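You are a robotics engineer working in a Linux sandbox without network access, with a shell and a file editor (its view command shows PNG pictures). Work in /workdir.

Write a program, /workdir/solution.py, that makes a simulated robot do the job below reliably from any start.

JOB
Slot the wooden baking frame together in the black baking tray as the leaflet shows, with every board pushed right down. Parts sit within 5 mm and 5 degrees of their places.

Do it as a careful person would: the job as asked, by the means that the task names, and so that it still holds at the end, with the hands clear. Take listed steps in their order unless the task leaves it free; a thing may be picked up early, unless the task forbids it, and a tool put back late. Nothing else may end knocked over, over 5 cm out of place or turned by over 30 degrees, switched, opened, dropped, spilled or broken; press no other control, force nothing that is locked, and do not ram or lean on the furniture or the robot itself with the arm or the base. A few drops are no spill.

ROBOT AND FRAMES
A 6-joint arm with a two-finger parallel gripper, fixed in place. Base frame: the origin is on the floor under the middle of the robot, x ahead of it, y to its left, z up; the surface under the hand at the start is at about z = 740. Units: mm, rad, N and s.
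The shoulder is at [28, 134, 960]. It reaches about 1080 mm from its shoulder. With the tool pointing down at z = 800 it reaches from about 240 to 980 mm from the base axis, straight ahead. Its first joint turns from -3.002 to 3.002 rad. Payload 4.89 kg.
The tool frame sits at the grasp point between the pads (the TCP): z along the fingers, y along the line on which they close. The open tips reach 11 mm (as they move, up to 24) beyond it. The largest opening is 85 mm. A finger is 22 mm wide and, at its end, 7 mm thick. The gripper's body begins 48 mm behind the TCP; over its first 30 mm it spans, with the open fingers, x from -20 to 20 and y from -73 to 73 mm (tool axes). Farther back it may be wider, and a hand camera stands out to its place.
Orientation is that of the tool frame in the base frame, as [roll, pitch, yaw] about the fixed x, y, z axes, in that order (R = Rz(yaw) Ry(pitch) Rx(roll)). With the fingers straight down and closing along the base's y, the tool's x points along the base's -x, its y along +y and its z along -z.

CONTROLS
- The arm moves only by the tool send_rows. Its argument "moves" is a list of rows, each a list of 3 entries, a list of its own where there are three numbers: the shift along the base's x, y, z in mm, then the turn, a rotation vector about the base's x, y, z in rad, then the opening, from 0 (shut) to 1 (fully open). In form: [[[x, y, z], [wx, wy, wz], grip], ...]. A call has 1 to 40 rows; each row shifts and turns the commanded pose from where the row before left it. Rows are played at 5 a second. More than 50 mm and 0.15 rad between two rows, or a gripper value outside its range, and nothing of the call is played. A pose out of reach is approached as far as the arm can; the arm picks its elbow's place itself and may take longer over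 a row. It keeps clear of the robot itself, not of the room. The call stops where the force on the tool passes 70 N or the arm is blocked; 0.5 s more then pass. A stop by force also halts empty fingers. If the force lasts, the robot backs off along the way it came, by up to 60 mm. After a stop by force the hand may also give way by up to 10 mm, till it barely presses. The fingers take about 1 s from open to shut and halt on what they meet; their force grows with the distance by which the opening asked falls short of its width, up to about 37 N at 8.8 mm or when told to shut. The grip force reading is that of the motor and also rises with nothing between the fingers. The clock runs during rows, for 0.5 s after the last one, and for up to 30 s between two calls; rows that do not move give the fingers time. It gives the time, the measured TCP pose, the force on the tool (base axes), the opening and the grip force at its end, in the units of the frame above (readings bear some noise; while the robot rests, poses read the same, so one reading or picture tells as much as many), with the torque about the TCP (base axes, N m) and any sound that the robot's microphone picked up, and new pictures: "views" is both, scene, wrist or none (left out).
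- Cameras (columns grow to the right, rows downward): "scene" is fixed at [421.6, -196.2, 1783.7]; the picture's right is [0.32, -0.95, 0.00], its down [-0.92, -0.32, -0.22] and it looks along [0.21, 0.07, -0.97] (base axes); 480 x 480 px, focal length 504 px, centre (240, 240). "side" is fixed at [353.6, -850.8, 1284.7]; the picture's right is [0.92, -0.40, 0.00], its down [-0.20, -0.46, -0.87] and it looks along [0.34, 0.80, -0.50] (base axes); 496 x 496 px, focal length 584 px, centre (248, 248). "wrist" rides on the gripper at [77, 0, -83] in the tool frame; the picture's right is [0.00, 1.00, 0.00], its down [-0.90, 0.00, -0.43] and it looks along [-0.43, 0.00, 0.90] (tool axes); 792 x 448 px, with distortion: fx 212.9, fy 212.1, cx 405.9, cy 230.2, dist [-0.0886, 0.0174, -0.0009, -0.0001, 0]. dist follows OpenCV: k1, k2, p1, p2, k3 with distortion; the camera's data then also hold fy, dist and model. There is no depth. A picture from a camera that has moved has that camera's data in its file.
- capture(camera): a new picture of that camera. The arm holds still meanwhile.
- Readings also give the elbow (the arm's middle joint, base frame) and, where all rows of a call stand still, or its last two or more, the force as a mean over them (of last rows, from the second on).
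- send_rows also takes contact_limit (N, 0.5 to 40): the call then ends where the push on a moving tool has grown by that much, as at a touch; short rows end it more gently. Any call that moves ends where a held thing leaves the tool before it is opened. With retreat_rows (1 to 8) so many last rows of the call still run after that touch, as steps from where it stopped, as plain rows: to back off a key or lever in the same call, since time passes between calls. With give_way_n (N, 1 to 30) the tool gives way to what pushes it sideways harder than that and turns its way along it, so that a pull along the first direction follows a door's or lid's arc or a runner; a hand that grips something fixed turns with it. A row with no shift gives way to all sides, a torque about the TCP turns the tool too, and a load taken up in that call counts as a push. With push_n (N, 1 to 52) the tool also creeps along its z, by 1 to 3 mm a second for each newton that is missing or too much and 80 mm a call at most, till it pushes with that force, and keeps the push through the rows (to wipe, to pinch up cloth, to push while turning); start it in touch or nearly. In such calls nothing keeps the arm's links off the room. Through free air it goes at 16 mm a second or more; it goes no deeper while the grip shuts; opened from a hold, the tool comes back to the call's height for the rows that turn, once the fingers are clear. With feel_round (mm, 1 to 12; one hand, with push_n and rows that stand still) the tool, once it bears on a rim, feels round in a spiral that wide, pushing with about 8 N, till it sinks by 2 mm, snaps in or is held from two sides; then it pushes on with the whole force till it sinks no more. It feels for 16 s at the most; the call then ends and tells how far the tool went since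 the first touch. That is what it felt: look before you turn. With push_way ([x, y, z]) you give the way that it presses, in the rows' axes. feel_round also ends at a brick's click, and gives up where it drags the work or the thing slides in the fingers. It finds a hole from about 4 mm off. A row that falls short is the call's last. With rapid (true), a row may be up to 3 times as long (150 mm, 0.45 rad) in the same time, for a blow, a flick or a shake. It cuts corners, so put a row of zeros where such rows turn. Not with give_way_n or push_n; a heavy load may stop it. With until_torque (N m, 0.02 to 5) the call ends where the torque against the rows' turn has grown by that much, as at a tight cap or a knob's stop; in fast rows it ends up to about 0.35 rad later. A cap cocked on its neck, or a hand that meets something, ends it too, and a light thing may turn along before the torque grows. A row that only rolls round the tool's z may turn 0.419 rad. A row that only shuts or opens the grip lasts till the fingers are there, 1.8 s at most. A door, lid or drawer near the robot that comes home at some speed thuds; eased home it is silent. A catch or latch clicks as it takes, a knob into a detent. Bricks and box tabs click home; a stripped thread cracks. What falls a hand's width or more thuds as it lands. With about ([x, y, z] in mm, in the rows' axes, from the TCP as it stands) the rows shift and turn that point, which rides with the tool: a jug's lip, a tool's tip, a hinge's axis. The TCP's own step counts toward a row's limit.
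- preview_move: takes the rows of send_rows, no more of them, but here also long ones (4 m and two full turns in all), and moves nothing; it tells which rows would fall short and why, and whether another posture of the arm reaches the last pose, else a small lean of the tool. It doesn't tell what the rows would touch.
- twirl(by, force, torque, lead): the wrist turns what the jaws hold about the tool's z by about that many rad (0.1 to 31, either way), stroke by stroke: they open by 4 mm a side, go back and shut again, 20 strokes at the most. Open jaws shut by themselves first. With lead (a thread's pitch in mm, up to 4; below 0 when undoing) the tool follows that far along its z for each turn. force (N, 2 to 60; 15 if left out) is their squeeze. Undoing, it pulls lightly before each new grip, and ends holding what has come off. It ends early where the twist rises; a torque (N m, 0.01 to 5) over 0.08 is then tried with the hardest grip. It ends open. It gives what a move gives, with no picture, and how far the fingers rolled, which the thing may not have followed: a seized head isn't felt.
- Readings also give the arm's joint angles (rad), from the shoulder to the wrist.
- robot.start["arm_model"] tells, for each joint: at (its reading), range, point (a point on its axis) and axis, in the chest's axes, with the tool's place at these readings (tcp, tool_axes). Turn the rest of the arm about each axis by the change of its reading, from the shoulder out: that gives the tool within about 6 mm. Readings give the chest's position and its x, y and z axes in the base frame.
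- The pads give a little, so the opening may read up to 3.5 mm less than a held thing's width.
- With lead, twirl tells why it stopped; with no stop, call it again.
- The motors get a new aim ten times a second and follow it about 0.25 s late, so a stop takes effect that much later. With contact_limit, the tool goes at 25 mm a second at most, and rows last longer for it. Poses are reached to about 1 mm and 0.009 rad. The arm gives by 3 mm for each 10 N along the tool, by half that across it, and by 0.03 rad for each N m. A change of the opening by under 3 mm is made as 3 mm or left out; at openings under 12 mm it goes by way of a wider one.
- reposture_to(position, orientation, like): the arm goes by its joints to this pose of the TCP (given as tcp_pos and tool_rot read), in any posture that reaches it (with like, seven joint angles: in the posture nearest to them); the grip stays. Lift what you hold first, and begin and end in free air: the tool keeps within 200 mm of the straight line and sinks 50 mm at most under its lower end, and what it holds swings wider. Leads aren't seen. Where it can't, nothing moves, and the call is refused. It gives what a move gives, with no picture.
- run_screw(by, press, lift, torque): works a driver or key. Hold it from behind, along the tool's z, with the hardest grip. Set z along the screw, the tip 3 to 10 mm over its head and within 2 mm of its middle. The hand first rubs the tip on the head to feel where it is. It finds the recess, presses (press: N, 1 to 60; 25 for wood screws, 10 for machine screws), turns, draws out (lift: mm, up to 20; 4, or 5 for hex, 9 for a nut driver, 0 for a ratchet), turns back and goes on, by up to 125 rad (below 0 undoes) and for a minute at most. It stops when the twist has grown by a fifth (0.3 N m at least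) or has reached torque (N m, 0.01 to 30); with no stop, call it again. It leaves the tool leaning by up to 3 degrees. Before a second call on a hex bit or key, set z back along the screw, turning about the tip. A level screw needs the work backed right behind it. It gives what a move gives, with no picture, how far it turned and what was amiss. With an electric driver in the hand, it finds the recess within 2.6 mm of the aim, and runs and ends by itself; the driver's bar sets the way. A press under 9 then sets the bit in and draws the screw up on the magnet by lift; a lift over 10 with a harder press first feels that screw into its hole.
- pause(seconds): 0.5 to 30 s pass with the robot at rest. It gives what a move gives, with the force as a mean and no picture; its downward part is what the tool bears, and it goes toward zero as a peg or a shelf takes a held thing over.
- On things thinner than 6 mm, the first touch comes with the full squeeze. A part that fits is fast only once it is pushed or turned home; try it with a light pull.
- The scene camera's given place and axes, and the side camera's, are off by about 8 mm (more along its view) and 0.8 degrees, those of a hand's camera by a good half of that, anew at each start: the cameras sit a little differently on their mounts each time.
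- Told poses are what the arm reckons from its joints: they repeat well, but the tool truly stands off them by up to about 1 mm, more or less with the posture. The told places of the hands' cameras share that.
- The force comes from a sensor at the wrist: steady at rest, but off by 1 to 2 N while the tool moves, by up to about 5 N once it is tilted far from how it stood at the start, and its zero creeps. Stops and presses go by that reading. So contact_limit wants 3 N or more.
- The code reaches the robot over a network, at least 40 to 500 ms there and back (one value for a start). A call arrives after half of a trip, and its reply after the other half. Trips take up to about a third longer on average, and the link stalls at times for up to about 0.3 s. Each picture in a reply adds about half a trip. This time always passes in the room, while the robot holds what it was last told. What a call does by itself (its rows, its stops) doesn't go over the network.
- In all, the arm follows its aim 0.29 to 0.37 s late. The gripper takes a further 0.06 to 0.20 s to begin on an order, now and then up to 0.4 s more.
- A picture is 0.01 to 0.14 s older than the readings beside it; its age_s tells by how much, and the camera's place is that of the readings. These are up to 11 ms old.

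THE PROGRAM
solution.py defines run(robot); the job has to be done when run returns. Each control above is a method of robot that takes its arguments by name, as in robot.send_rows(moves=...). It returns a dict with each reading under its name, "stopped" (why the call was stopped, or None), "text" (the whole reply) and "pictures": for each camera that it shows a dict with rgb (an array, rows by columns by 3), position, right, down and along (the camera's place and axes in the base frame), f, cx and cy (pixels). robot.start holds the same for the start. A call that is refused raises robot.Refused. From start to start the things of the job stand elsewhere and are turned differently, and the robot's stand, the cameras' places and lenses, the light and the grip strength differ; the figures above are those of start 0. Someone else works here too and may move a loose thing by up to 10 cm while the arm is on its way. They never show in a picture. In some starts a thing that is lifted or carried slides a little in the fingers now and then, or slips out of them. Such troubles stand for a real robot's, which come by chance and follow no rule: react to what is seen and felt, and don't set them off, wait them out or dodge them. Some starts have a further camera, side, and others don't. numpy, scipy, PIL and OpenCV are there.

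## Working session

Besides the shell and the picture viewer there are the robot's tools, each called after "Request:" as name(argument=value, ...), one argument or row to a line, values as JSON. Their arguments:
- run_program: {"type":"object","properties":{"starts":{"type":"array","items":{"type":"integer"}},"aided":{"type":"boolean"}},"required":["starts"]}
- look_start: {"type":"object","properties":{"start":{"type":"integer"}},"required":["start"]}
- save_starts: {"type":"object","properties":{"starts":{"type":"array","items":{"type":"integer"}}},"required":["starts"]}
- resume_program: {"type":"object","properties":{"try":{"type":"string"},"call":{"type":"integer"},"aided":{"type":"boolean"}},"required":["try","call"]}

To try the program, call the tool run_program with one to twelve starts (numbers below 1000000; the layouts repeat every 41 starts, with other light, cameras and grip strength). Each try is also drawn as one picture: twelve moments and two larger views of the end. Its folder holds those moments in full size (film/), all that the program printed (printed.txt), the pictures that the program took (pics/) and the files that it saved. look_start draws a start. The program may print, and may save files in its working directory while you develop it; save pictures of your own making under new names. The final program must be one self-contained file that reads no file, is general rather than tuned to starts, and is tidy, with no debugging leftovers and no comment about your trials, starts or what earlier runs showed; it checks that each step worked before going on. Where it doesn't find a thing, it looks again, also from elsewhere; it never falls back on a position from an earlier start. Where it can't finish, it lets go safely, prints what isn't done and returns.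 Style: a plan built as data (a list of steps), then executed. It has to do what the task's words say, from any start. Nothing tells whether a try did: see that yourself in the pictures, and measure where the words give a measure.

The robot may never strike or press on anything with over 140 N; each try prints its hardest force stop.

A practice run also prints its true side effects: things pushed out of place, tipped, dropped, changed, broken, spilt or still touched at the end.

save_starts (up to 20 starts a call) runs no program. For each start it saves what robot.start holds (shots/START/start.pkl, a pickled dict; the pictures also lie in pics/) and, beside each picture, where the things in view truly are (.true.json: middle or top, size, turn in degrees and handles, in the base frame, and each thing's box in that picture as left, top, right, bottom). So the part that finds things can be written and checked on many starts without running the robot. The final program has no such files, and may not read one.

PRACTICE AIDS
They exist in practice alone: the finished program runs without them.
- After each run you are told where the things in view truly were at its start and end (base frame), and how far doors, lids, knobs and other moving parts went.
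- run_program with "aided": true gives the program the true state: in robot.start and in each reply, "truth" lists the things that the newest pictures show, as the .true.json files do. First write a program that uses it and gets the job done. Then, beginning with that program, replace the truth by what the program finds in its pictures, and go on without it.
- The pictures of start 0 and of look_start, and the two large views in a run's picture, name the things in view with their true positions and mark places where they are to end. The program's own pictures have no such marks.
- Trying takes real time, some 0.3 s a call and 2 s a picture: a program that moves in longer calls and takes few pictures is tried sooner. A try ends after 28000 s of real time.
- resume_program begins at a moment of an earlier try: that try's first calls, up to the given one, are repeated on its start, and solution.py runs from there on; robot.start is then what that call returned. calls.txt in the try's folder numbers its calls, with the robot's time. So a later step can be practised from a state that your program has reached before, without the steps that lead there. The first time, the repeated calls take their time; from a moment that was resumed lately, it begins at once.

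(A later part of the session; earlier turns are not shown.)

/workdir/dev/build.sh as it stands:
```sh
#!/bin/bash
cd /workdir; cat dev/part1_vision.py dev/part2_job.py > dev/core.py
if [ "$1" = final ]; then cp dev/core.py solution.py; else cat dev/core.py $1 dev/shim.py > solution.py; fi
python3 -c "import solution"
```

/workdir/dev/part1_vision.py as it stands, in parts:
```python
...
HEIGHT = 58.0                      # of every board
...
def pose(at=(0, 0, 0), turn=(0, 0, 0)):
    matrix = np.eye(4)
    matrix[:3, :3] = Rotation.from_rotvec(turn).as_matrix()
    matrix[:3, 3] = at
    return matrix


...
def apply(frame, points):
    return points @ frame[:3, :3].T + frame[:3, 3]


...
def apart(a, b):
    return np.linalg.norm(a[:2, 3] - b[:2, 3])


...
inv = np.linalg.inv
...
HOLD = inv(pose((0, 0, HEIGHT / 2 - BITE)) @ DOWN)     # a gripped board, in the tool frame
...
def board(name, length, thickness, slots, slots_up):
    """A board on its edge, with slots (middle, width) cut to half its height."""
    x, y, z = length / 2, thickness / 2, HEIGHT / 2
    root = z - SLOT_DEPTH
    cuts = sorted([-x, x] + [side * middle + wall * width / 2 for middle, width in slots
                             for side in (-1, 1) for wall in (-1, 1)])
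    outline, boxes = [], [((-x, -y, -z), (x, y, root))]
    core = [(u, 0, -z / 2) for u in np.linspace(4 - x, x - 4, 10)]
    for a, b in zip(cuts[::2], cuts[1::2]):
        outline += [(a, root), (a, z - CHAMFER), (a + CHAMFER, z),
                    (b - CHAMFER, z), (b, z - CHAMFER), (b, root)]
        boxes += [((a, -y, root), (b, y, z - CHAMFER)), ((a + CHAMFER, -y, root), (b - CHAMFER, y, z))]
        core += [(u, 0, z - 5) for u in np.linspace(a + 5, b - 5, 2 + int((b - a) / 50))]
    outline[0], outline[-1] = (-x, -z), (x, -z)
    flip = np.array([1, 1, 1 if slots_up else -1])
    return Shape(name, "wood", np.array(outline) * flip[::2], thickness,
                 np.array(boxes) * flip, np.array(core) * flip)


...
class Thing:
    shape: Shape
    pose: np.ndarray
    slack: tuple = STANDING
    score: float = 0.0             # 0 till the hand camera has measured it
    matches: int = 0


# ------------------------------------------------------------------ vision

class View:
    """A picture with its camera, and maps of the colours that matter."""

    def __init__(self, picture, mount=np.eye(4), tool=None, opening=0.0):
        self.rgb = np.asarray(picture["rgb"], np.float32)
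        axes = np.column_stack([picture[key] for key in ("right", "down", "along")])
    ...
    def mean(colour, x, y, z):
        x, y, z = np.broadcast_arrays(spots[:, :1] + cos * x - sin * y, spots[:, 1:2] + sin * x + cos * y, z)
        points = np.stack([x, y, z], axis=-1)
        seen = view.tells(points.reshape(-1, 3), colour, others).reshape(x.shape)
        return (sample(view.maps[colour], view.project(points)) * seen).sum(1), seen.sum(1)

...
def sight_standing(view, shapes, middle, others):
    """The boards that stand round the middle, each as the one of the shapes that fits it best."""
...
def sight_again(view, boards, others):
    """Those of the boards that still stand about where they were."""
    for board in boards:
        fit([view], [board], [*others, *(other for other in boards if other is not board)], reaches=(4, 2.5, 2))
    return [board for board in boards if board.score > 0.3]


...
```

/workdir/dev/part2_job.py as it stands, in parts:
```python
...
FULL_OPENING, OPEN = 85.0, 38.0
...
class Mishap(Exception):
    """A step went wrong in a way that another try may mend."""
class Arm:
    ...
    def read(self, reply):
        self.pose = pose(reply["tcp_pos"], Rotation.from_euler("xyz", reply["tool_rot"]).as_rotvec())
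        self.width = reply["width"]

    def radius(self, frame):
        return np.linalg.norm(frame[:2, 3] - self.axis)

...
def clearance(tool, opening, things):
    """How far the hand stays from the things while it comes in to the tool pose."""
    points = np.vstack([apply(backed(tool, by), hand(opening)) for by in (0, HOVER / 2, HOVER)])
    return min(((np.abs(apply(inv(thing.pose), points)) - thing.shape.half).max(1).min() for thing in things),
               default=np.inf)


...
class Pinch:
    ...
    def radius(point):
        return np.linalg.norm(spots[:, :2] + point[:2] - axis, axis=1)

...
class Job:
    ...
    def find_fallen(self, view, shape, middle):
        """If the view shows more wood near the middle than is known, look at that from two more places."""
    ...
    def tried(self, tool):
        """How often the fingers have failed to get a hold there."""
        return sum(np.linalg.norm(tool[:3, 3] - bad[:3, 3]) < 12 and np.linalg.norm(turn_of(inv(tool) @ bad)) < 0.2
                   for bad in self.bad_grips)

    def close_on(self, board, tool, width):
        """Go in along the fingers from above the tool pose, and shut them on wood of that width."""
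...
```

```bash
cd /workdir; sed -n 1,380p dev/part2_job.py
```

```text
# --------------------------------------------------------------------- arm

FULL_OPENING, OPEN = 85.0, 38.0
PINCHED = 17.0                     # a wider hold is on a board's end tooth, not on its faces
HOVER = 41.0                       # from a grip back to where the open tips clear the board
SEATED_Z = TRAY_FLOOR + HEIGHT / 2
TRAVEL_Z = 895.0                   # a carried board clears the standing ones
GRASP_REACH, LOOK_REACH = 905.0, 890.0    # from the first joint's axis, fingers down
CAMERA_OUT, WRIST_BACK = 77.0, 242.0
FINGER_HALF = 11.0
THIN_TIP = 7.0                     # so far from its end a finger is thin enough for a slot
TIPPING_LEAN = np.radians(30)
PARK = level(300, 250, 1030) @ DOWN


class Mishap(Exception):
    """A step went wrong in a way that another try may mend."""


class Arm:
    def __init__(self, robot):
        self.robot = robot
        self.read(robot.start)
        self.aim, self.opening = self.pose, min(self.width, FULL_OPENING)
        self.axis = (np.array(robot.start["chest position"]) + robot.start["arm_model"]["point"][0])[:2]

    def read(self, reply):
        self.pose = pose(reply["tcp_pos"], Rotation.from_euler("xyz", reply["tool_rot"]).as_rotvec())
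        self.width = reply["width"]

    def radius(self, frame):
        return np.linalg.norm(frame[:2, 3] - self.axis)

    def within(self, frame, reach):
        """The frame, drawn in towards the arm if it is farther out than reach."""
        inward = unit(self.axis - frame[:2, 3]) * max(0.0, self.radius(frame) - reach)
        return pose((*inward, 0)) @ frame

    def play(self, rows, **options):
        """Send rows of (shift, turn); gives why they were stopped, if they were."""
        moves = [[list(map(float, shift)), list(map(float, turn)), self.opening / FULL_OPENING]
                 for shift, turn in rows]
        for first in range(0, len(moves), 40):
            try:
                reply = self.robot.send_rows(moves=moves[first:first + 40], **options)
            except self.robot.Refused as refusal:
                self.aim = self.pose
                raise Mishap(f"a move was refused ({refusal})") from refusal
            self.read(reply)
            if reply["stopped"]:
                self.aim = self.pose
                return reply["stopped"]
        return None

    def move(self, *path, step=40.0, rest=1, **options):
        """Go through the poses in straight lines, at most step mm a row."""
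        rows = []
        for goal in path:
            shift, turn = goal[:3, 3] - self.aim[:3, 3], turn_of(goal @ inv(self.aim))
            count = int(np.ceil(max(np.linalg.norm(shift) / step, np.linalg.norm(turn) / 0.14) - 1e-3))
            shares = [0.5, *[1.0] * (count - 1), 0.5] if count > 2 else [1.0] * count
            rows += [(shift * share / sum(shares), turn * share / sum(shares)) for share in shares]
            self.aim = goal
        stopped = self.play(rows + [(np.zeros(3), np.zeros(3))] * rest, **options)
        if np.linalg.norm(self.pose[:3, 3] - self.aim[:3, 3]) > 15:
            self.aim = self.pose
        return stopped

    def trim(self, goal):
        """Take out what is left of the error after a move to the goal."""
        for _ in range(3):
            shift, turn = goal[:3, 3] - self.pose[:3, 3], turn_of(goal @ inv(self.pose))
            if np.linalg.norm(shift) > 10:
                raise Mishap("the arm does not get to its place")
            shift = np.where(np.abs(shift) > 0.6, shift, 0)
            turn = np.where(np.abs(turn) > 0.005, turn, 0)
            if not shift.any() and not turn.any():
                break
            self.play([(shift, turn), (np.zeros(3), np.zeros(3))])
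        self.aim = goal

    def grip(self, opening):
        self.opening = opening
        self.move(rest=4)

    def view(self, mount):
        picture = self.robot.capture(camera="wrist")["pictures"]["wrist"]
        return View(picture, mount, self.pose, self.width)


def backed(tool, by):
    return tool @ pose((0, 0, -by))


def tips(opening):
    """How far the finger tips reach beyond the TCP."""
    return np.sqrt(57.2 ** 2 - (opening / 2 - 5) ** 2) - 33


def hand(opening):
    """Points all over the hand and its camera, in the tool frame."""
    finger = [(11, 7, 0), (11, 16, 8), (11, 18, 22), (20, 25, 34), (20, 35, 45), (20, 35, 58)]
    points = [(i * x, side * (opening / 2 + j * y), tips(opening) - back) for x, y, back in finger
              for i in (-1, -0.5, 0, 0.5, 1) for j in (0, 0.5, 1) for side in (-1, 1)]
    points += grid((0, 0, -64), (20, 70, 16), (10, 10, 16)).tolist()
    return np.array(points + grid((70, 0, -65), (30, 30, 0), (10, 10, 1)).tolist())


def clearance(tool, opening, things):
    """How far the hand stays from the things while it comes in to the tool pose."""
    points = np.vstack([apply(backed(tool, by), hand(opening)) for by in (0, HOVER / 2, HOVER)])
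    return min(((np.abs(apply(inv(thing.pose), points)) - thing.shape.half).max(1).min() for thing in things),
               default=np.inf)


@dataclass(frozen=True, eq=False)
class Pinch:
    """A way to take a lying board from its +y side."""
    tool: np.ndarray               # in the board's frame
    width: float
    opening: float

    def turned(self):
        return Pinch(self.tool @ level(0, 0, 0, np.pi), self.width, self.opening)


def tooth_pinch(shape, end, lean):
    """On the tooth between one end and the outer slot, leaning towards the board's top edge and the camera."""
    up = 1 if shape is LONG else -1
    tooth = shape.half[0] - (END_X if shape is LONG else RAIL_Y) - THICK_SLOT / 2
    sin, cos = np.sin(lean), np.cos(lean)
    depth = min(2 * shape.half[1] - 1.5 - FINGER_HALF * abs(sin), THIN_TIP * (1 - 0.85 * abs(sin)))
    from_root = (FINGER_HALF + 3 + depth * max(0.0, -up * sin)) / cos
    at_tips = np.eye(4)
    at_tips[:3, :3] = np.column_stack([(0, -sin, cos), (-1, 0, 0), (0, -cos, -sin)])
    at_tips[:3, 3] = end * (shape.half[0] - tooth / 2), shape.half[1] - depth, up * from_root
    return Pinch(backed(at_tips, tips(tooth)), tooth, tooth + 8)


def span_pinch(shape):
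    """Across the board's middle, from its top edge to its bottom edge."""
    at_tips = pose((0, shape.half[1] - min(2 * shape.half[1] - 2, 10), 0), (np.pi / 2, 0, 0))
    return Pinch(backed(at_tips, tips(HEIGHT)), HEIGHT, HEIGHT + 14)


def bare_patch(view, board, axis, near, far, left):
    """The best place in the view to lay the board and tip it up, as its pose and the end to take.

    The table is known to reach from x = near onwards and up to y = left, and the leaflet
    stands beyond x = far; axis is the arm's first joint.
    """
    shape, length = board.shape, board.shape.half[0]
    cells = grid((near + 150, left - 100, TABLE), (520, 680, 0), (4, 4, 1))
    x, y, _ = cells.T.reshape(3, 261, -1)
    itself = np.array([[-shape.half - 16, shape.half + 16]])
    shown = 1.0 - hidden_by(itself, board.pose, view.camera[:3, 3], view.beyond(cells)).reshape(x.shape)

    def from_above(image):
        """The map over the cells; under the board it is taken to be as round about it."""
        seen = sample(image, view.project(cells).reshape(*x.shape, 2)) * shown
        guessed = cv2.GaussianBlur(seen, (0, 0), 6) / cv2.GaussianBlur(shown + 1e-6, (0, 0), 6)
        return np.maximum(seen + (1 - shown) * guessed, (x > far) & (y < left))

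    rough = from_above(1 - cv2.erode(view.maps["bare"] * (1 - view.maps["edge"]), np.ones((3, 3))))
    wooden = from_above(view.maps["wood"])
    taken = np.where((x < near - 16) | (y > left + 40), wooden, from_above(1 - view.maps["bare"]))
    spots = grid((near + 180, left - 100, 0), (160, 320, 0), (16, 16, 1))

    def share(image, points):
        return sample(image, (points[None, :, 1::-1] + spots[:, None, 1::-1] - cells[0, 1::-1]) / 4).mean(1)

    def radius(point):
        return np.linalg.norm(spots[:, :2] + point[:2] - axis, axis=1)

    best, least = None, 1.5
    for yaw in np.arange(0, 2 * np.pi, np.pi / 12):
        flat = level(0, 0, 0, yaw) @ resting(shape, TABLE, np.pi / 2)
        bed = apply(flat, grid((0, 0, 0), (0.6 * length, 0, 40), (8, 1, 8)))
        margin = apply(flat, grid((0, 0, 0), (length + 16, 0, 48), (8, 1, 8)))
        for end in (-1, 1):
            tool = level(0, 0, 0, yaw) @ tooth_pinch(shape, end, TIPPING_LEAN).tool
            wrist = backed(tool, WRIST_BACK)[:3, 3]
            outward = (spots[:, :2] + wrist[:2] - axis) @ tool[:2, 2] / radius(wrist)
            close = apply(flat, grid((end * (length - 10), 0, -10), (56, 0, 96), (8, 1, 8)))
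            wide = apply(flat, grid((end * (length - 10), 0, -60), (80, 0, 224), (16, 1, 16)))
            beside = np.maximum(spots[:, 1] + wrist[1] - left - 220, 0)
            cost = (20 * (share(rough, bed) + share(taken, margin) + share(wooden, wide))
                    + share(rough, margin) + 3 * share(taken, close) + 0.3 * share(taken, wide)
                    + 0.2 * np.abs(outward + 0.15) + radius(wrist) / 5000 + (beside / 120) ** 2)
            cost[(spots[:, 0] + bed[:, 0].min() < near - 16) | (radius(np.zeros(2)) > 880)
                 | (radius(wrist) > 870 - 100 * np.maximum(-outward, 0)) | (radius(tool[:3, 3]) > 880)
                 | ((outward > 0.3) & (spots[:, 0] + wrist[0] > near - 60))] = np.inf
            if cost.min() < least:
                best, least = (pose(spots[cost.argmin()]) @ flat, end), cost.min()
    return best


# --------------------------------------------------------------------- job

@dataclass(frozen=True)
class Place:
    """Where a board belongs, from the tray's middle."""
    shape: Shape
    x: float
    y: float

    def on(self, tray_pose):
        yaw = 0 if self.shape is LONG else np.pi / 2
        return at_height(tray_pose @ level(self.x, self.y, 0, yaw), SEATED_Z)


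TRAY_REST = resting(TRAY, TABLE)
SEEN = 0.35                        # the least score of a board in the frame that counts as seen
LOOKALIKES = {LONG: (LONG,), END: (END, DIVIDER), DIVIDER: (END, DIVIDER)}
CALIBRATION_VIEWS = [(0, 50, 900, -1.7), (-60, -50, 980, -0.6), (-10, 0, 860, 0.5), (-30, -50, 900, 1.7)]
INSPECTION_VIEWS = [(-25, 0, 900), (-10, 60, 880), (-10, -60, 880)]


class Job:
    def __init__(self, robot):
        self.robot, self.arm = robot, Arm(robot)
        self.mount = np.eye(4)
        self.scene_error = np.zeros(3)
        self.tray = None
        self.table = None          # low and high corner of the stretch that is sure to be table
        self.loose = []            # boards still to be put in, as last seen; the freshest first
        self.frame = {}            # place -> board in the tray
        self.held = None           # board in the hand, with its pose in the tool frame
        self.held_width = 0.0
        self.drawn = np.zeros(3)   # how far the stand has been drawn from its place
        self.jams = 0              # of the board in the hand
        self.bad_grips = []        # tool poses at which the fingers got no hold

    # ---- getting about

    def far(self):
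        """The x beyond which the leaflet may stand."""
        return self.tray.pose[0, 3] + np.abs(self.tray.pose[0, :3]) @ TRAY.half + 30 if self.tray else 800.0

    def in_front(self, frame, margin):
        """The frame, drawn back so far that what lies within the margin keeps off the leaflet."""
        return pose((min(0, max(520.0, self.far() - margin) - frame[0, 3]), 0, 0)) @ frame

    def go(self, goal):
        """Travel above everything to the goal."""
        arm = self.arm
        z = max(TRAVEL_Z, min(goal[2, 3], arm.aim[2, 3]))
        start = at_height(arm.aim, max(arm.aim[2, 3], z))
        end = at_height(goal, max(goal[2, 3], z))
        path = [start, end, goal]
        turn = yaw_of(end @ DOWN) - yaw_of(start @ DOWN)
        if apart(start, end) > 120 or abs(turn) > 0.3:
            swing = self.held.shape.half[0] + np.linalg.norm(self.held.pose[:2, 3]) if self.held else 40
            a, b = self.in_front(start, swing), self.in_front(end, swing)
            half_way = level(*(a[:3, 3] + b[:3, 3]) / 2, yaw_of(start @ DOWN) + turn / 2) @ DOWN
            path[1:1] = [a, half_way, b]
        stopped = arm.move(*path, step=32.0 if self.held else 45.0)
        if self.held:
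            self.check_hold()
        if stopped:
            raise Mishap(f"the arm was stopped on its way ({stopped})")

    def handy(self, frame):
        """The frame or its half turn, whichever suits the wrist better."""
        yaw = np.clip(yaw_of(self.arm.aim @ DOWN), -0.3, 0.3)
        return facing(frame, yaw)

    def look_down(self, frame, z):
        """A picture with the hand camera over the frame's origin."""
        tool = self.in_front(at_height(upright(frame) @ pose((CAMERA_OUT, 0, 0)), z), 0) @ DOWN
        self.go(self.arm.within(tool, LOOK_REACH - 0.3 * max(0, z - 900)))
        return self.arm.view(self.mount)

    # ---- finding things

    def find_things(self):
        """Clear the fixed camera's view, and find the tray and what look like loose boards in it."""
        self.go(PARK)
        view = View(self.robot.capture(camera="scene")["pictures"]["scene"])
        view.camera = pose(self.scene_error) @ view.camera
        if self.tray is None or self.tray.score == 0:
            trays = survey(view, TRAY, TRAY_REST, 1)
            if not trays or trays[0].score < 0.4:
                raise Mishap("the tray is not to be seen")
            self.move_tray(trays[0])
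        self.loose = []
        for roll, slack in ((0, STANDING), (np.pi / 2, FALLEN)):
            for shape in (LONG, END):
                known = [self.tray, *self.frame.values(), *self.loose]
                left = 2 * len(LOOKALIKES[shape]) - sum(thing.shape in LOOKALIKES[shape] for thing in known)
                found = survey(view, shape, resting(shape, STAND_TOP, roll), left + 1, known) if left > 0 else []
                self.loose += [Thing(shape, thing.pose, slack) for thing in found
                               if thing.score > (0.35 if roll else 0.8)]

    def move_tray(self, seen):
        """Note the tray's new place; the boards in it have gone along."""
        if self.tray:
            seen.pose = facing(seen.pose, yaw_of(self.tray.pose))
            for thing in self.frame.values():
                thing.pose = seen.pose @ inv(self.tray.pose) @ thing.pose
        self.tray, seen.slack = seen, ON_TABLE

    def calibrate(self):
        """Measure the tray from four sides, and with it how the hand camera sits on its mount."""
        if self.tray.score == 0:
            self.find_things()
        rough, views, spots = self.tray, [], []
        for dx, dy, z, yaw in CALIBRATION_VIEWS:
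            x, y = self.tray.pose[:2, 3]
            views.append(self.look_down(level(x + dx, y + dy, 0, yaw), z))
            guesses = [at_height(self.tray.pose, TRAY_REST[2, 3] + rise) for rise in (0, 10, -10, 20, -20)]
            seen = next((thing for guess in guesses for thing in trays_near(views[-1], guess)), None)
            if seen is None:
                self.tray.score = 0
                raise Mishap("the hand camera does not find the tray")
            self.tray = seen
            spots.append(seen.pose[:2, 3])
        self.tray.pose = level(*np.mean(spots, axis=0), 0, yaw_of(self.tray.pose)) @ TRAY_REST
        fit(views, [self.tray], calibrate=True, reaches=(16, 12, 8, 6, 4, 2.5, 2, 1.5))
        if self.tray.score < 0.7:
            self.tray.score = 0
            raise Mishap("the views of the tray do not agree")
        self.mount = inv(views[0].told) @ views[0].camera
        error = self.tray.pose[:3, 3] - rough.pose[:3, 3]
        if np.linalg.norm(error) < 50:
            self.scene_error += error
            for thing in self.loose:
                thing.pose = pose(error) @ thing.pose
        outlines = np.vstack([apply(thing.pose, thing.shape.points) for thing in (self.tray, *self.loose)])
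        self.table = outlines[:, :2].min(0), outlines[:, :2].max(0)

    def find(self, shape):
        """Look for a loose board where such boards were last seen, and then all over the table."""
        for afresh in (False, True):
            if afresh:
                self.find_things()
            for hint in [thing for thing in self.loose if thing.shape in LOOKALIKES[shape]]:
                board = self.find_near(hint, shape) if hint in self.loose else None
                if board:
                    return board
        raise Mishap(f"no {shape.name} is to be found")

    def find_near(self, hint, shape):
        """Measure the boards round the hint, and choose the one of that shape to take next, if any."""
        kinds, others = LOOKALIKES[shape], [self.tray, *self.frame.values()]
        group = [thing for thing in self.loose if thing.shape in kinds and apart(thing.pose, hint.pose) < 210]
        middle = np.mean([thing.pose[:2, 3] for thing in group], axis=0)
        broadside = np.pi / 2 if shape is LONG else 0.0    # or its ends would be out of the picture
        view = self.look_down(self.handy(level(*middle, 0, yaw_of(hint.pose) + broadside)), 960)
        lying = [thing for thing in group if thing.slack == FALLEN]
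        known = [thing for thing in group if lying and thing.score and thing not in lying]
        seen = sight_again(view, known, others) or sight_standing(view, kinds, middle, others)
        self.loose = seen + [thing for thing in self.loose if thing not in group
                             and all(apart(thing.pose, board.pose) > 30 for board in seen)]
        standing = [thing for thing in seen if thing.shape is shape]
        fallen = self.find_fallen(view, shape, (lying or [hint])[0].pose[:2, 3]) if lying or not standing else None
        if not fallen:
            return max(standing, key=lambda thing: self.arm.radius(thing.pose), default=None)
        self.loose.insert(0, fallen)
        in_the_way = [thing for thing in standing if apart(thing.pose, fallen.pose) < 80
                      and clearance(thing.pose @ inv(HOLD), OPEN, [fallen]) > 2 and not self.tried(thing.pose @ inv(HOLD))]
        return (in_the_way or [fallen])[0]

    def find_fallen(self, view, shape, middle):
        """If the view shows more wood near the middle than is known, look at that from two more places."""
        others = [*self.frame.values(), *(thing for thing in self.loose if thing.score)]
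        guesses = maybe_fallen(view, shape, middle, others)
        if not guesses:
            return None
        across = self.handy(upright(guesses[0].pose) @ level(0, 0, 0, np.pi / 2))
        views = [self.look_down(across @ pose((0, side, 0)), 900) for side in (-60, 60)]
        return sight_fallen([view, *views], guesses, others)

    def measure_frame(self, view, others=()):
        """Find the tray and the boards in it anew."""
        boards = list(self.frame.values())
        tries = [Thing(TRAY, self.tray.pose, ON_TABLE) for _ in range(2)]
        for seen, reaches in zip(tries, ((2.5, 2, 2), (6, 4, 2.5, 2))):
```

```bash
cd /workdir; sed -n 381,740p dev/part2_job.py; cat dev/drop.py dev/shim.py; cat dev/lg dev/rs
```

```text
            fit([view], [seen], [*boards, *others], reaches=reaches)
        seen = tries[bool(tries[1].score > tries[0].score + 0.05)]
        if seen.score > 0.6:
            self.tray = seen
        else:
            for seen in trays_near(view, self.tray.pose, others):
                fit([view], [seen], others)
                if seen.score > 0.55:
                    self.move_tray(seen)
                    break
            else:
                self.tray.score = 0
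                raise Mishap("the tray is not where it was")
        if boards:
            known = [board.pose for board in boards]
            fit([view], boards, [self.tray, *others], reaches=(6, 4, 2.5, 2, 1.5))
            for board, before in zip(boards, known):
                if board.score < SEEN:
                    board.pose = before

    def measure_held(self, view):
        """See how the board lies between the fingers."""
        thing = sight_held(view, self.held.shape, list(self.frame.values()))
        if thing is None:
            self.jams += 2
            raise Mishap(f"the hold on the {self.held.shape.name} is not clear")
        self.held.pose = inv(view.tool) @ thing.pose
        return thing

    def free_patch(self, board):
        """Where the board can lie on bare table, and the end at which the hand has room to tip it up."""
        (near, _), (_, left) = self.table
        view = self.look_down(level(near, left - 50, 0), 1150)
        patch = bare_patch(view, board, self.arm.axis, near, self.far(), left)
        if patch is None:
            raise Mishap("there is no bare patch of table")
        return patch

    # ---- taking boards and letting go

    def tried(self, tool):
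        """How often the fingers have failed to get a hold there."""
        return sum(np.linalg.norm(tool[:3, 3] - bad[:3, 3]) < 12 and np.linalg.norm(turn_of(inv(tool) @ bad)) < 0.2
                   for bad in self.bad_grips)

    def close_on(self, board, tool, width):
        """Go in along the fingers from above the tool pose, and shut them on wood of that width."""
        arm, name = self.arm, board.shape.name
        self.bad_grips.append(tool)
        arm.move(backed(tool, HOVER), step=10.0, contact_limit=10)
        arm.trim(backed(tool, HOVER))
        arm.move(tool, step=5.0, contact_limit=6)
        if np.linalg.norm(arm.pose[:3, 3] - tool[:3, 3]) > 3.5:
            arm.move(backed(tool, HOVER), step=10.0)
            raise Mishap(f"the fingers met something above the {name}")
        opening = arm.opening
        arm.grip(0)
        if abs(arm.width - width) > 2.5:
            arm.grip(opening)
            arm.move(backed(tool, HOVER), step=10.0)
            raise Mishap(f"the fingers did not close on the {name}")
        self.held_width, self.bad_grips = arm.width, []

    def grasp(self, board):
        """Take a standing board by the middle of its top, after a last look from close by."""
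        board.pose = self.handy(board.pose)
        self.arm.opening = OPEN
        self.go(backed(board.pose @ inv(HOLD), HOVER))
        view = self.arm.view(self.mount)
        others = [thing for thing in (*self.frame.values(), *self.loose) if thing is not board and thing.score]
        seen = Thing(board.shape, board.pose, SEATED)
        fit([view], [seen], others)
        if not fit_lengthwise(view, seen, others, 20) or seen.score < 0.5:
            raise Mishap(f"the {board.shape.name} is not under the hand")
        board.pose = seen.pose
        self.close_on(board, board.pose @ inv(HOLD), 2 * board.shape.half[1])

    def lift(self, board, in_hand, by=25):
        self.loose.remove(board)
        self.held, self.jams = Thing(board.shape, in_hand), 0
        self.arm.move(lifted(self.arm.aim, by), step=10.0, rest=0)
        self.check_hold()

    def check_hold(self):
        if abs(self.arm.width - self.held_width) > 4:
            name = self.held.shape.name
            self.let_go(FALLEN)
            raise Mishap(f"the {name} has slipped out of the fingers")

    def lower(self, z):
        """Bring the held board down till it touches, with the TCP at about the height z."""
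        arm = self.arm
        if not arm.move(at_height(arm.aim, min(z + 6, arm.aim[2, 3])), step=5.0, contact_limit=6):
            arm.move(at_height(arm.aim, z - 3), step=1.5, contact_limit=4)
        self.check_hold()

    def let_go(self, slack):
        """Open the fingers, draw them back and note where the board was left."""
        board = Thing(self.held.shape, self.arm.pose @ self.held.pose, slack)
        self.loose.insert(0, board)
        self.held = None
        self.arm.grip(self.held_width + 8 if self.held_width > PINCHED else OPEN)
        self.arm.move(backed(self.arm.aim, HOVER), step=10.0)
        return board

    def set_down(self):
        """Leave the held board on whatever is under it."""
        self.lower(TABLE + tips(0) + 5)
        self.let_go(FALLEN)

    def set_aside(self):
        """Stand the held board on a bare patch of the table."""
        flat, _ = self.free_patch(Thing(self.held.shape, pose()))
        tool = self.handy(at_height(upright(flat), TABLE + HEIGHT / 2)) @ inv(self.held.pose)
        self.go(lifted(tool, 40))
        self.lower(tool[2, 3])
        self.let_go(STANDING)

    # ---- boards that have fallen over

    def lay_flat(self, board, flat):
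        """Take a fallen board in the way that leaves most room, and lay it down at flat."""
        arm, shape = self.arm, board.shape
        if board.pose[2, 1] < 0:
            board.pose = board.pose @ level(0, 0, 0, np.pi)
        others = [thing for thing in (self.tray, *self.frame.values(), *self.loose) if thing is not board]
        ground = board.pose[2, 3] - np.abs(board.pose[2, :3]) @ shape.half

        def merit(pinch):
            tool = board.pose @ pinch.tool
            room = clearance(tool, pinch.opening, [thing for thing in others if thing.pose[2, 3] > ground])
            overreach = sum(max(0.0, arm.radius(backed(at, WRIST_BACK)) - GRASP_REACH + 15)
                            for at in (tool, flat @ pinch.tool))
            return (min(room, 12) + 10 * min(room - 2, 0) - 20 * (1 + tool[2, 2]) - overreach
                    + 5 * min(apply(tool, hand(pinch.opening))[:, 2].min() - ground, 0)
                    + (pinch.width == HEIGHT) * (16 if shape is LONG else 2) - 8 * self.tried(tool)
                    - 10 * max(0.0, abs(yaw_of(tool @ DOWN)) - 1.8))

        pinches = [tooth_pinch(shape, end, lean) for end in (-1, 1) for lean in np.radians(range(-45, 46, 15))]
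        pinches.append(span_pinch(shape))
        pinch = max(pinches + [pinch.turned() for pinch in pinches], key=merit)
        self.take_by(pinch, board, 25)
        self.go(lifted(flat @ pinch.tool, 40))
        self.lower((flat @ pinch.tool)[2, 3] + 3)
        return self.let_go(FALLEN)

    def take_by(self, pinch, board, rise):
        tool = board.pose @ pinch.tool
        self.arm.opening = pinch.opening
        self.go(lifted(backed(tool, HOVER), 30))
        self.close_on(board, tool, pinch.width)
        self.lift(board, inv(pinch.tool), rise)

    def stand_up(self, fallen):
        """Move a fallen board to a bare patch, take it with a leaning hand and tip it onto its edge."""
        arm, shape = self.arm, fallen.shape
        flat, end = self.free_patch(fallen)
        board = self.lay_flat(fallen, flat)
        seen = Thing(shape, flat, (30, 0.02, 30, 1e-4, 0.3, 1e-4))
        view = self.look_down(self.handy(flat @ pose(turn=(-np.pi / 2, 0, 0)) @ level(0, 0, 0, np.pi / 2)), 900)
        fit([view], [seen], reaches=(16, 12, 8, 6, 4, 2.5, 2, 1.5))
        if seen.score < 0.6:
            raise Mishap(f"the {shape.name} does not lie where it was put")
        board.pose = seen.pose
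        pinch = tooth_pinch(shape, end, TIPPING_LEAN)
        self.take_by(pinch, board, 5)
        foot = at_height(upright(board.pose), 0)
        arm.move(*(foot @ resting(shape, TABLE + 6, roll) @ pinch.tool for roll in np.radians(range(75, -1, -15))))
        self.check_hold()
        self.lower((foot @ resting(shape, TABLE) @ pinch.tool)[2, 3] + 1)
        self.let_go(STANDING)

    # ---- fetching boards from their stands

    def mates(self, board):
        """The boards that stand in one stand with this one, itself included if it is in the stand."""
        return [thing for thing in self.loose if thing.score and apart(thing.pose, board.pose) < 220
                and abs(apply(inv(board.pose), thing.pose[:3, 3])[0]) < 50
                and abs(thing.pose[2, 3] - STAND_TOP - HEIGHT / 2) < 3.5]

    def draw_in(self, far):
        """Bring a board into reach by drawing its stand along with the nearest board in it."""
        arm, mates = self.arm, self.mates(far)
        handle = min([far, *mates], key=lambda thing: arm.radius(thing.pose))
        normal = far.pose[:3, 1] * np.sign(far.pose[:2, 1] @ (arm.axis - far.pose[:2, 3]))
        ways = [way for way in range(200) if arm.radius(pose(way * normal) @ far.pose) < GRASP_REACH - 3]
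        if not ways or arm.radius(handle.pose) > GRASP_REACH:
            raise Mishap(f"the {far.shape.name} is out of reach")
        self.grasp(handle)
        shift = self.slide((ways[0] + 2) * normal)
        arm.grip(OPEN)
        self.drawn += shift
        for thing in mates:
            thing.pose = pose(shift) @ thing.pose

    def slide(self, shift):
        start = self.arm.pose[:3, 3]
        self.arm.move(pose(shift * [1, 1, 0]) @ self.arm.aim, step=5.0, contact_limit=8)
        return (self.arm.pose[:3, 3] - start) * [1, 1, 0]

    def fetch(self, shape):
        self.arm.opening = OPEN
        board = self.find(shape)
        if board.pose[2, 2] < 0.8:
            self.stand_up(board)
            self.arm.opening = OPEN
            board = self.find(shape)
            if board.pose[2, 2] < 0.8:
                raise Mishap(f"the {shape.name} does not stand")
        if self.arm.radius(board.pose) > GRASP_REACH:
            self.draw_in(board)
        self.grasp(board)
        if self.drawn.any() and self.mates(board) == [board]:
            self.slide(-self.drawn)
            self.drawn = np.zeros(3)
        self.lift(board, HOLD)

    # ---- building the frame

    def seat(self, place):
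        """Where the board has to go, given the long boards that stand already."""
        rails = [(p, thing) for p, thing in self.frame.items() if p.shape is LONG and p != place]
        if not rails:
            return place.on(self.tray.pose)
        yaw = yaw_of(self.tray.pose)
        if place.shape is LONG:
            other, rail = rails[0]
            middle = apply(facing(rail.pose, yaw), np.array([0, place.y - other.y, 0]))
            return level(*middle[:2], SEATED_Z, yaw_of(rail.pose))
        a, b = (apply(facing(rail.pose, yaw), np.array([place.x, 0, 0])) for _, rail in rails)
        return level(*(a + b)[:2] / 2, SEATED_Z, np.arctan2(*(b - a)[1::-1]))

    def put_down(self, place):
        """Line the held board up over its place, push it right down and let go."""
        arm = self.arm
        seat = self.handy(self.seat(place))
        back = -35 if place.shape is LONG else 0
        self.go(at_height(seat @ pose((back, 0, 0)), TRAVEL_Z) @ DOWN)
        view = arm.view(self.mount)
        self.measure_frame(view, [self.measure_held(view)])
        if any(board.score < SEEN for other, board in self.frame.items() if other.shape is LONG):
            self.jams += 2
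            raise Mishap("a long board is not where it was put")
        nudge = (0, 2, -2)[self.jams % 3] * self.tray.pose[:3, 0]
        seat = pose(nudge) @ facing(self.seat(place), yaw_of(seat))
        clear = 20 if place.shape is LONG else HEIGHT + 8
        above = lifted(seat @ inv(self.held.pose), clear)
        arm.move(at_height(above, max(above[2, 3], TRAVEL_Z - 10)), above, step=20.0)
        self.check_hold()
        self.measure_held(arm.view(self.mount))
        tool = seat @ inv(self.held.pose)
        above = lifted(tool, clear)
        arm.move(above)
        arm.trim(above)
        if arm.move(lifted(tool, 5), step=4.0, contact_limit=6):
            arm.move(lifted(tool, 5), step=3.0, contact_limit=14)
        if arm.pose[2, 3] - tool[2, 3] < 12:
            arm.move(lifted(tool, -8), step=1.5, contact_limit=10)
        self.check_hold()
        if arm.pose[2, 3] - tool[2, 3] > (4.5 if place.shape is LONG else 8):
            self.jams += 1
            arm.move(at_height(arm.aim, above[2, 3]), step=6.0)
            raise Mishap(f"the {place.shape.name} does not go right down")
        arm.grip(OPEN)
        self.frame[place] = Thing(place.shape, seat, SEATED)
        self.held = None

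    def sits(self, view, place):
        """Whether the view shows the board in its place and right down."""
        board = self.frame[place]
        goal = place.on(self.tray.pose) if place.shape is LONG else self.seat(place)
        off = inv(goal) @ facing(board.pose, yaw_of(goal))
        return (board.score > SEEN and cover(view, board) > 0.85 and (np.abs(off[:3, 3]) < (8, 3.2, 2)).all()
                and np.linalg.norm(turn_of(off)) < np.radians(3))

    def inspect(self):
        """Look at the boards that are not locked in by others; one that is amiss counts as loose again."""
        amiss = [place for place in self.frame if place.shape is not LONG] or list(self.frame)
        for x, y, z in INSPECTION_VIEWS:
            across = self.handy(self.tray.pose @ level(0, 0, 0, np.pi / 2))
            view = self.look_down(across @ pose((x, y, 0)), z)
            self.measure_frame(view)
            amiss = [place for place in amiss if not self.sits(view, place)]
            if not amiss:
                return
        self.loose[:0] = [Thing(place.shape, self.frame.pop(place).pose, FALLEN) for place in amiss]
        raise Mishap(f"the {amiss[0].shape.name} does not sit in its place")

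    def put_in(self, place):
        if self.held and self.held_width > PINCHED:
            self.set_down()
        if self.tray.score == 0:
            self.find_things()
        if self.held and self.jams > 2:
            self.set_aside()
            self.inspect()
        if place not in self.frame:
            if not self.held:
                self.fetch(place.shape)
            self.put_down(place)
        self.inspect()

    def leave(self):
        self.go(at_height(self.arm.aim, 950))

    def give_up(self):
        """Put down what is in the hand, on a bare patch if that can be done, and take the hand away."""
        for way in (self.set_aside, self.set_down):
            with suppress(Mishap):
                if self.held:
                    way()
        with suppress(Mishap):
            self.leave()


# -------------------------------------------------------------------- plan

@dataclass(frozen=True)
class Step:
    words: str
    action: Callable
    places: tuple = ()


PLAN = [
    Step("find the parts", Job.find_things),
    Step("measure the tray", Job.calibrate),
    Step("stand the first long board in the tray", Job.put_in, (Place(LONG, 0, RAIL_Y),)),
    Step("stand the second long board in the tray", Job.put_in, (Place(LONG, 0, -RAIL_Y),)),
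    Step("slot in the first end board", Job.put_in, (Place(END, END_X, 0),)),
    Step("slot in the second end board", Job.put_in, (Place(END, -END_X, 0),)),
    Step("slot in the first divider", Job.put_in, (Place(DIVIDER, DIVIDER_X, 0),)),
    Step("slot in the second divider", Job.put_in, (Place(DIVIDER, -DIVIDER_X, 0),)),
    Step("take the hand away", Job.leave),
]
TRIES = 8


def run(robot):
    """Take the steps in order; a step is due again if its board has come out of the frame."""
    job, done, failures = Job(robot), set(), Counter()
    while due := [step for step in PLAN if step not in done or not job.frame.keys() >= set(step.places)]:
        step = due[0]
        try:
            step.action(job, *step.places)
            done.add(step)
        except Mishap as mishap:
            print(f"{step.words}: {mishap}")
            failures[step] += 1
            if failures[step] == TRIES:
                job.give_up()
                print("Not done:", "; ".join(step.words for step in due))
                return
    print("The frame stands in the tray, with every board right down.")


# practice only: drop one board on purpose, stop once it is in the frame
_lift0, _put0 = Job.lift, Job.put_in
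def _lift(job, board, in_hand, by=25):
    _lift0(job, board, in_hand, by)
    if in_hand is HOLD and not job.dropped and job.n == job.which:
        job.dropped = True; rng = job.rng
        side = rng.choice([-1, 1]) * rng.uniform(3, 14)
        job.arm.move(lifted(job.arm.aim, rng.uniform(35, 75)) @ pose((0, side, 0), (rng.normal(0, .08), 0, rng.normal(0, .05))), step=10.)
        job.arm.grip(OPEN); job.check_hold()
def _put(job, place):
    if not hasattr(job, 'rng'):
        job.rng = np.random.default_rng(int(abs(job.robot.start['tcp_pos'][0] * 10) + job.robot.start['pictures']['scene']['f'] * 1000))
        job.which = WHICH[job.rng.integers(len(WHICH))]; job.dropped = False
    job.n = len(job.frame)
    if job.n > job.which | 1 and place not in job.frame: raise SystemError('recovered')
    _put0(job, place)
Job.lift = _lift
PLAN[2:8] = [Step(st.words, _put, st.places) for st in PLAN[2:8]]
WHICH = [2, 3, 4, 4, 5]


# ======================= practice shim (not part of the final program) =======================
import pickle as _pk, traceback as _tb, time as _time
_LOG = []; _REC = []; _STD = ('time','tcp_pos','tool_rot','ft_force','mean force','moment','width','finger_force','joint angles','elbow','chest position','chest axes',"joints allow a turn about the tool's z of")
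def _log(*a): _LOG.append(' '.join(str(x) for x in a))
def _fmt(M):
    return '(%.1f %.1f %.1f y%.2f p%.2f r%.2f)' % (*M[:3, 3], np.degrees(wrap(yaw_of(M), np.pi)), np.degrees(np.arcsin(np.clip(M[2, 0], -1, 1))), np.degrees(np.arcsin(np.clip(M[2, 1], -1, 1))))
class _Robot:
    def __init__(s, r): s.r = r; s.start = r.start; s.Refused = r.Refused; s.n = 0; s.last = {}; _REC.append(('start', {}, r.start))
    def __getattr__(s, name):
        def call(**kw):
            rep = getattr(s.r, name)(**kw); s.n += 1; _REC.append((name, kw, rep))
            if name == 'capture':
                _log(f'  #{s.n} capture', kw['camera'])
                if 'truth' in rep:
                    now = sorted((t['name'][:5], *t['centre'], t['yaw'], t['tilt']) for t in rep['truth'])
                    new = [t for t in now if t not in s.last]; s.last.update({t: 1 for t in new})
                    if new: _log('     TRUTH', ' '.join('%s(%d %d %d y%d t%d)' % t for t in new))
            elif 'tcp_pos' in rep:
                mv = kw.get('moves', [[[0]*3,[0]*3,0]]); d = np.sum([m[0] for m in mv], 0)
                extra = [l for l in rep['text'].split('\n') if l.split(':')[0] not in _STD]
                _log(f"  #{s.n} t{rep['time']:.0f} n{len(mv)} d{np.round(d,1).tolist()}", {k: v for k, v in kw.items() if k != 'moves'} or '', '->', rep['tcp_pos'], 'F', np.round(rep.get('mean force', rep['ft_force']),1).tolist(), 'w', rep['width'], ('STOP ' + rep['stopped'][8:75]) if rep['stopped'] else '', [e for e in extra if not e.startswith('stopped')] or '')
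            else: _log(f'  #{s.n}', name, rep.get('text', '')[:200])
            return rep
        return call
def _th(t): return t and '%s%s%.2f' % (t.shape.name[0], _fmt(t.pose), t.score)
def _wrap(name):
    f = getattr(Job, name, None)
    if f is None: return
    def g(job, *a, **k):
        if name in ('fetch', 'put_down', 'draw_in', 'calibrate', 'stand_up', 'lay_flat', 'take_by', 'set_aside', 'lower', 'true_up'): _log('==', name, [getattr(getattr(x, 'shape', x), 'name', '') for x in a])
        if name == 'take_by': _log('   pinch w%.0f' % a[0].width, (a[1].pose @ a[0].tool)[:3, 3].round(1), (a[1].pose @ a[0].tool)[:3, 2].round(2))
        r = f(job, *a, **k)
        if name == 'find_things': _log('   found', _fmt(job.tray.pose), *[_th(t) for t in job.loose])
        if name == 'calibrate': _log('   mount', job.mount[:3, 3].round(2), np.degrees(turn_of(job.mount)).round(2), 'tray', _fmt(job.tray.pose), round(job.tray.score, 2), 'scene', job.scene_error.round())
        if name == 'grasp': _log('   grasped', _fmt(a[0].pose))
        if name == 'free_patch': _log('   patch', _fmt(r[0]), np.degrees(yaw_of(r[0])).round(), r[1])
        if name == 'measure_held' and job.held: _log('   held', _fmt(inv(HOLD) @ job.held.pose), r and round(r.score, 2))
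        if name == 'measure_frame': _log('   tray', _fmt(job.tray.pose), round(job.tray.score, 2), ' '.join('%s%s%.2f' % (p.shape.name[0], _fmt(inv(p.on(job.tray.pose)) @ facing(t.pose, yaw_of(p.on(job.tray.pose)))), t.score) for p, t in job.frame.items()))
        return r
    setattr(Job, name, g)
    for i, st in enumerate(PLAN):
        if st.action is f: PLAN[i] = Step(st.words, g, st.places)
for _n in ('find_things', 'calibrate', 'grasp', 'measure_held', 'measure_frame', 'fetch', 'put_down', 'draw_in', 'stand_up', 'lay_flat', 'take_by', 'set_aside', 'lower', 'free_patch', 'true_up'): _wrap(_n)
def _spy(name):
    f = globals()[name]
    def g(*a, **k):
        t0 = _time.process_time(); r = f(*a, **k)
        _log('  ', name, '%.1fs' % (_time.process_time() - t0), *[_th(t) for t in (r if isinstance(r, list) else [r])][:5]); return r
    globals()[name] = g
for _n in ('sight_standing', 'sight_again', 'maybe_fallen', 'sight_fallen'): _spy(_n)
_run = run; _print = print
def print(*a): _log('PRINT', *a); _print(*a)
def run(robot):
    try: _run(_Robot(robot))
    except SystemError as e: print(e)
    except Exception: _log(_tb.format_exc()); print(_tb.format_exc()[-250:])
    finally:
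        if type(robot).__name__ != 'Replay':
            open('log.txt', 'w').write('\n'.join(_LOG) + '\n')
            for _, _, rep in _REC:
                for p in rep.get('pictures', {}).values():
                    if not isinstance(p['rgb'], bytes): p['rgb'] = cv2.imencode('.png', np.ascontiguousarray(p['rgb']))[1].tobytes()
            _pk.dump(_REC, open('rec.pkl', 'wb'))
#!/bin/bash
# lg run pattern before after
grep -v " n2 d" /workdir/runs/$1/log.txt | grep -m1 -B${3:-12} -A${4:-0} -E "$2" | cut -c1-${5:-200} | sed "s/{'contact_limit': \([0-9]*\)}/cl\1/; s/the force on the tool changed.*//"
#!/bin/bash
# rs run : short story of each start
for d in /workdir/runs/$1_start${2:-*}; do echo "--- $(basename $d)"; grep -E "TRUTH|PRINT|patch|pinch w|sight_fallen|sight_again|left the tool|stops so far" $d/log.txt | awk '/slipped|PRINT/{on=1} on' | grep -v "stops so far" | sed 's/^ *//; s/PRINT [^:]*: /! /; s/TRUTH //; s/dryin([^)]*) *//; s/bakin([^)]*) *//; s/ p-\?0\.[0-9]*//g; s/STOP in row.*/LEFT/' | cut -c1-130 | head -${3:-24}; done
```

```bash
cd /workdir; python3 - <<'E'
p='dev/part2_job.py'; s=open(p).read()
old=s[s.index("        seen = sight_again(view, known, others) or"):s.index("    def find_fallen(")]
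new='''        seen = sight_again(view, known, others) or sight_standing(view, kinds, middle, others)
        doubted = [thing for thing in seen if self.tried(thing.pose @ inv(HOLD))]
        seen = [thing for thing in seen if thing not in doubted]
        self.loose = seen + [thing for thing in self.loose if thing not in group
                             and all(apart(thing.pose, board.pose) > 30 for board in seen)]
        standing = [thing for thing in seen if thing.shape is shape]
        fallen = None
        if lying or not standing:
            fallen = self.find_fallen(view, shape, (lying or doubted or [hint])[0].pose[:2, 3])
        if not fallen:
            return max(standing, key=lambda thing: self.arm.radius(thing.pose), default=None)
        self.loose = [fallen, *(thing for thing in self.loose if not cuts(thing, fallen))]
        in_the_way = [thing for thing in standing if thing in self.loose and apart(thing.pose, fallen.pose) < 80
                      and clearance(thing.pose @ inv(HOLD), OPEN, [fallen]) > 2]
        return (in_the_way or [fallen])[0]

'''
s=s.replace(old,new)
old=s[s.index("        return sum(np.linalg.norm(tool[:3, 3] - bad"):s.index("    def close_on(")]
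new='''        return sum(np.linalg.norm(tool[:3, 3] - bad[:3, 3]) < 12
                   and (np.abs(np.diag(inv(tool) @ bad)) > 0.98).all() for bad in self.bad_grips)

'''
s=s.replace(old,new)
s=s.replace('''seen.score < 0.5:
            raise Mishap(f"the {board.shape.name} is not under the hand")''','''seen.score < 0.5:
            self.bad_grips.append(board.pose @ inv(HOLD))
            raise Mishap(f"the {board.shape.name} is not under the hand")''')
open(p,'w').write(s)
p='dev/part1_vision.py'; s=open(p).read()
s=s.replace('''    matches: int = 0

''','''    matches: int = 0


def cuts(standing, other):
    """Whether the foot of a standing board would be inside the other, so that it can't be there."""
    foot = np.outer(np.linspace(-0.8, 0.8, 9), [1, 0, 0]) * standing.shape.half - [0, 0, HEIGHT / 2 - 2]
    foot = apply(inv(other.pose) @ standing.pose, foot)
    return (np.abs(foot) < other.shape.half + 2).all(1).mean() > 0.5

''',1)
s=s.replace("    cuts = sorted([-x, x]","    walls = sorted([-x, x]").replace("                             for side in (-1, 1) for wall in (-1, 1)])","                              for side in (-1, 1) for wall in (-1, 1)])").replace("zip(cuts[::2], cuts[1::2])","zip(walls[::2], walls[1::2])")
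open(p,'w').write(s)
E
dev/build.sh; dev/rs 021 32 30; dev/rs 021 33 40; cat dev/t_nb.py dev/rec.py
```

```text
--- 021_start32
! the end board has slipped out of the fingers
end b(817 -545 758 y-89 t113)
sight_again 0.0s e(646.1 -545.1 774.8 y87.51 r-0.03)0.79 t(580.2 -542.0 774.8 y87.51 r0.18)0.92 t(710.2 -548.0 775.0 y87.50 r0.20)
sight_fallen 2.2s e(818.6 -544.7 757.4 y-89.48 r67.30)0.77
patch (571.7 296.6 747.0 y15.00 r90.00) -165.0 1
pinch w22 [ 801. -466.  790.] [ 0.13  0.   -0.99]
! the fingers did not close on the end board
end b(856 -628 747 y-92 t90)
sight_again 0.0s e(646.4 -545.1 775.2 y87.49 r-0.06)0.73 t(710.4 -547.8 775.1 y87.47 r0.20)0.99
sight_fallen 2.0s e(857.1 -627.8 747.4 y88.05 r89.46)0.91
patch (571.7 296.6 747.0 y15.00 r90.00) -165.0 1
pinch w22 [ 839.3 -548.3  772.3] [ 0.25 -0.01 -0.97]
end b(572 296 747 y15 t90)
pinch w22 [498.8 269.6 770.6] [ 0.13 -0.48 -0.87]
end b(572 299 769 y15 t0)
sight_again 0.0s
end b(741 -57 876 y-32 t0)
end b(741 -58 840 y-32 t0)
end b(741 -57 773 y-32 t0) long (722 -201 773 y58 t0)
sight_again 0.0s
end b(603 -281 876 y-32 t0)
end b(601 -281 836 y-32 t0)
end b(602 -281 773 y-32 t0) long (621 -138 773 y58 t0) long (723 -200 773 y58 t0)
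PRINT recovered
--- 021_start33
! the thin divider has slipped out of the fingers
thin (727 -390 766 y-71 t90)
sight_again 0.0s t(624.5 -421.1 774.8 y-74.64 r-0.18)0.89
sight_fallen 1.9s t(725.7 -391.5 766.7 y-70.67 r89.79)0.85
patch (604.9 433.5 744.5 y45.00 r90.00) 45.0 -1
pinch w58 [ 725.7 -391.5  783.1] [ 0. -0. -1.]
#121 t324 n39 d[-120.7, 824.9, -7.2]  -> [687.8, -132.9, 894.8] F [0.2, -0.2, 0.4] w 4.8 LEFT
! the thin divider has slipped out of the fingers
end b(692 -139 773 y-9 t0) thin (652 -236 744 y-24 t90)
sight_again 0.0s
sight_fallen 2.0s t(651.3 -237.4 744.7 y-24.35 r89.64)0.86
patch (604.9 449.5 744.5 y45.00 r90.00) 45.0 -1
pinch w58 [ 651.3 -237.5  761.1] [ 0.    0.01 -1.  ]
thin (604 448 744 y-135 t90)
pinch w22 [543.4 395.6 767.7] [-0.35  0.35 -0.87]
thin (602 449 769 y-134 t0)
sight_again 0.0s
thin (722 33 876 y171 t0)
thin (720 34 838 y171 t0)
end b(735 121 773 y-9 t0) long (655 0 773 y81 t0) long (773 -19 773 y81 t0) thin (721 34 773 y171 t0)
sight_again 0.0s
#186 t520 n19 d[81.2, 367.1, 77.3]  -> [662.3, -252.0, 894.7] F [0.6, 0.4, 0.1] w 0.0 LEFT
! the thin divider has slipped out of the fingers
thin (669 -268 748 y-46 t91)
sight_again 0.0s
sight_fallen 1.9s t(668.1 -269.0 747.8 y-45.73 p-1.92 r87.93)0.87
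! the thin divider is not under the hand
sight_again 0.0s t(692.2 -263.2 769.0 y-45.68 r-0.00)0.72
sight_fallen 2.0s t(668.2 -269.1 747.6 y-45.70 p-1.98 r87.57)0.85
! the thin divider is not under the hand
sight_again 0.0s t(693.2 -263.8 769.0 y-45.66 r-0.00)0.72
sight_fallen 1.9s t(668.3 -269.0 747.8 y-45.67 p-1.91 r87.83)0.84
! the thin divider is not under the hand
sight_again 0.0s t(695.1 -265.7 769.0 y-45.62 r-0.00)0.79
sight_fallen 1.9s t(668.1 -268.9 747.8 y-45.74 p-1.89 r87.75)0.82
! the thin divider is not under the hand
sight_again 0.0s t(695.2 -266.0 769.0 y-45.64 r-0.00)0.79
sight_fallen 1.9s t(668.2 -269.1 747.9 y-45.72 p-1.90 r87.87)0.81
! the thin divider is not under the hand
sight_again 0.0s t(695.0 -266.3 769.0 y-45.61 r-0.00)0.79
import sys,re,glob; sys.path.insert(0,'/workdir/dev')
from rec import *
from core import *
from t_cal import calib
SH=dict(l=LONG,e=END,t=DIVIDER)
def things(l):
    out=[]
    for k,x,y,z,yw,p,r,s in re.findall(r'([let])\((\S+) (\S+) (\S+) y(\S+) p(\S+) r(\S+)\)(\S+)',l):
        out.append(Thing(SH[k],level(float(x),float(y),float(z),np.radians(float(yw)))@pose(turn=(np.radians(float(r)),0,0)),score=float(s)))
    return out
for run in sys.argv[1:]:
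    R=load(run); M,T,T0=calib(R); L=open(f'/workdir/runs/{run}/log.txt').read().split('\n'); done=0
    for i,l in enumerate(L):
        if l.startswith('   sight_fallen') and things(l) and done<3:
            f=things(l)[0]; ns=[int(re.match(r'  #(\d+) capture',x).group(1)) for x in L[:i] if 'capture' in x][-2:]
            st=[x for x in L[:i] if x.startswith(('   sight_standing','   sight_again'))][-1]; done+=1
            for b in things(st):
                if apart(b.pose,f.pose)<80:
                    V=[view(R,n,M) for n in ns]; p0=b.pose; fit(V,[b],[f],reaches=(4,2.5,2)); print(run,round(apart(p0,f.pose)),'score %.2f'%b.score,'moved %.1f'%apart(p0,b.pose))
import pickle, numpy as np, cv2, sys
sys.path.insert(0,'/workdir/dev')
import core as C
from scipy.spatial.transform import Rotation
def load(run):
    R=pickle.load(open(f'/workdir/runs/{run}/rec.pkl','rb'))
    return R
def dec(p):
    p=dict(p)
    if isinstance(p['rgb'],bytes): p['rgb']=cv2.imdecode(np.frombuffer(p['rgb'],np.uint8),cv2.IMREAD_UNCHANGED)
    return p
def toolat(R,n):
    while 'tcp_pos' not in R[n][2]: n-=1
    r=R[n][2]; return C.pose(r['tcp_pos'],Rotation.from_euler('xyz',r['tool_rot']).as_rotvec()), r['width']
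def view(R,n,mount=np.eye(4)):
    pics=R[n][2]['pictures']
    if 'wrist' in pics and R[n][1].get('camera','wrist')=='wrist':
        t,w=toolat(R,n); return C.View(dec(pics['wrist']),mount,t,w)
    return C.View(dec(pics[R[n][1].get('camera','scene')]))
def draw(v,things,scale=1,img=None):
    im=np.ascontiguousarray((v.rgb if img is None else img).clip(0,255).astype(np.uint8)[...,::-1])
    im=cv2.resize(im,None,fx=scale,fy=scale,interpolation=cv2.INTER_CUBIC)
    for t in things:
        P=C.apply(t.pose,t.shape.points); P=P[v.shows(P,things)]
        for u,w in (v.project(P)+0.5)*scale-0.5: cv2.circle(im,(int(round(u)),int(round(w))),0 if scale<2 else 1,(0,255,0),-1)
    return im
def maps(v):
    return np.stack([v.maps['wood'],v.maps['edge'],v.maps['black']],-1)*255
```

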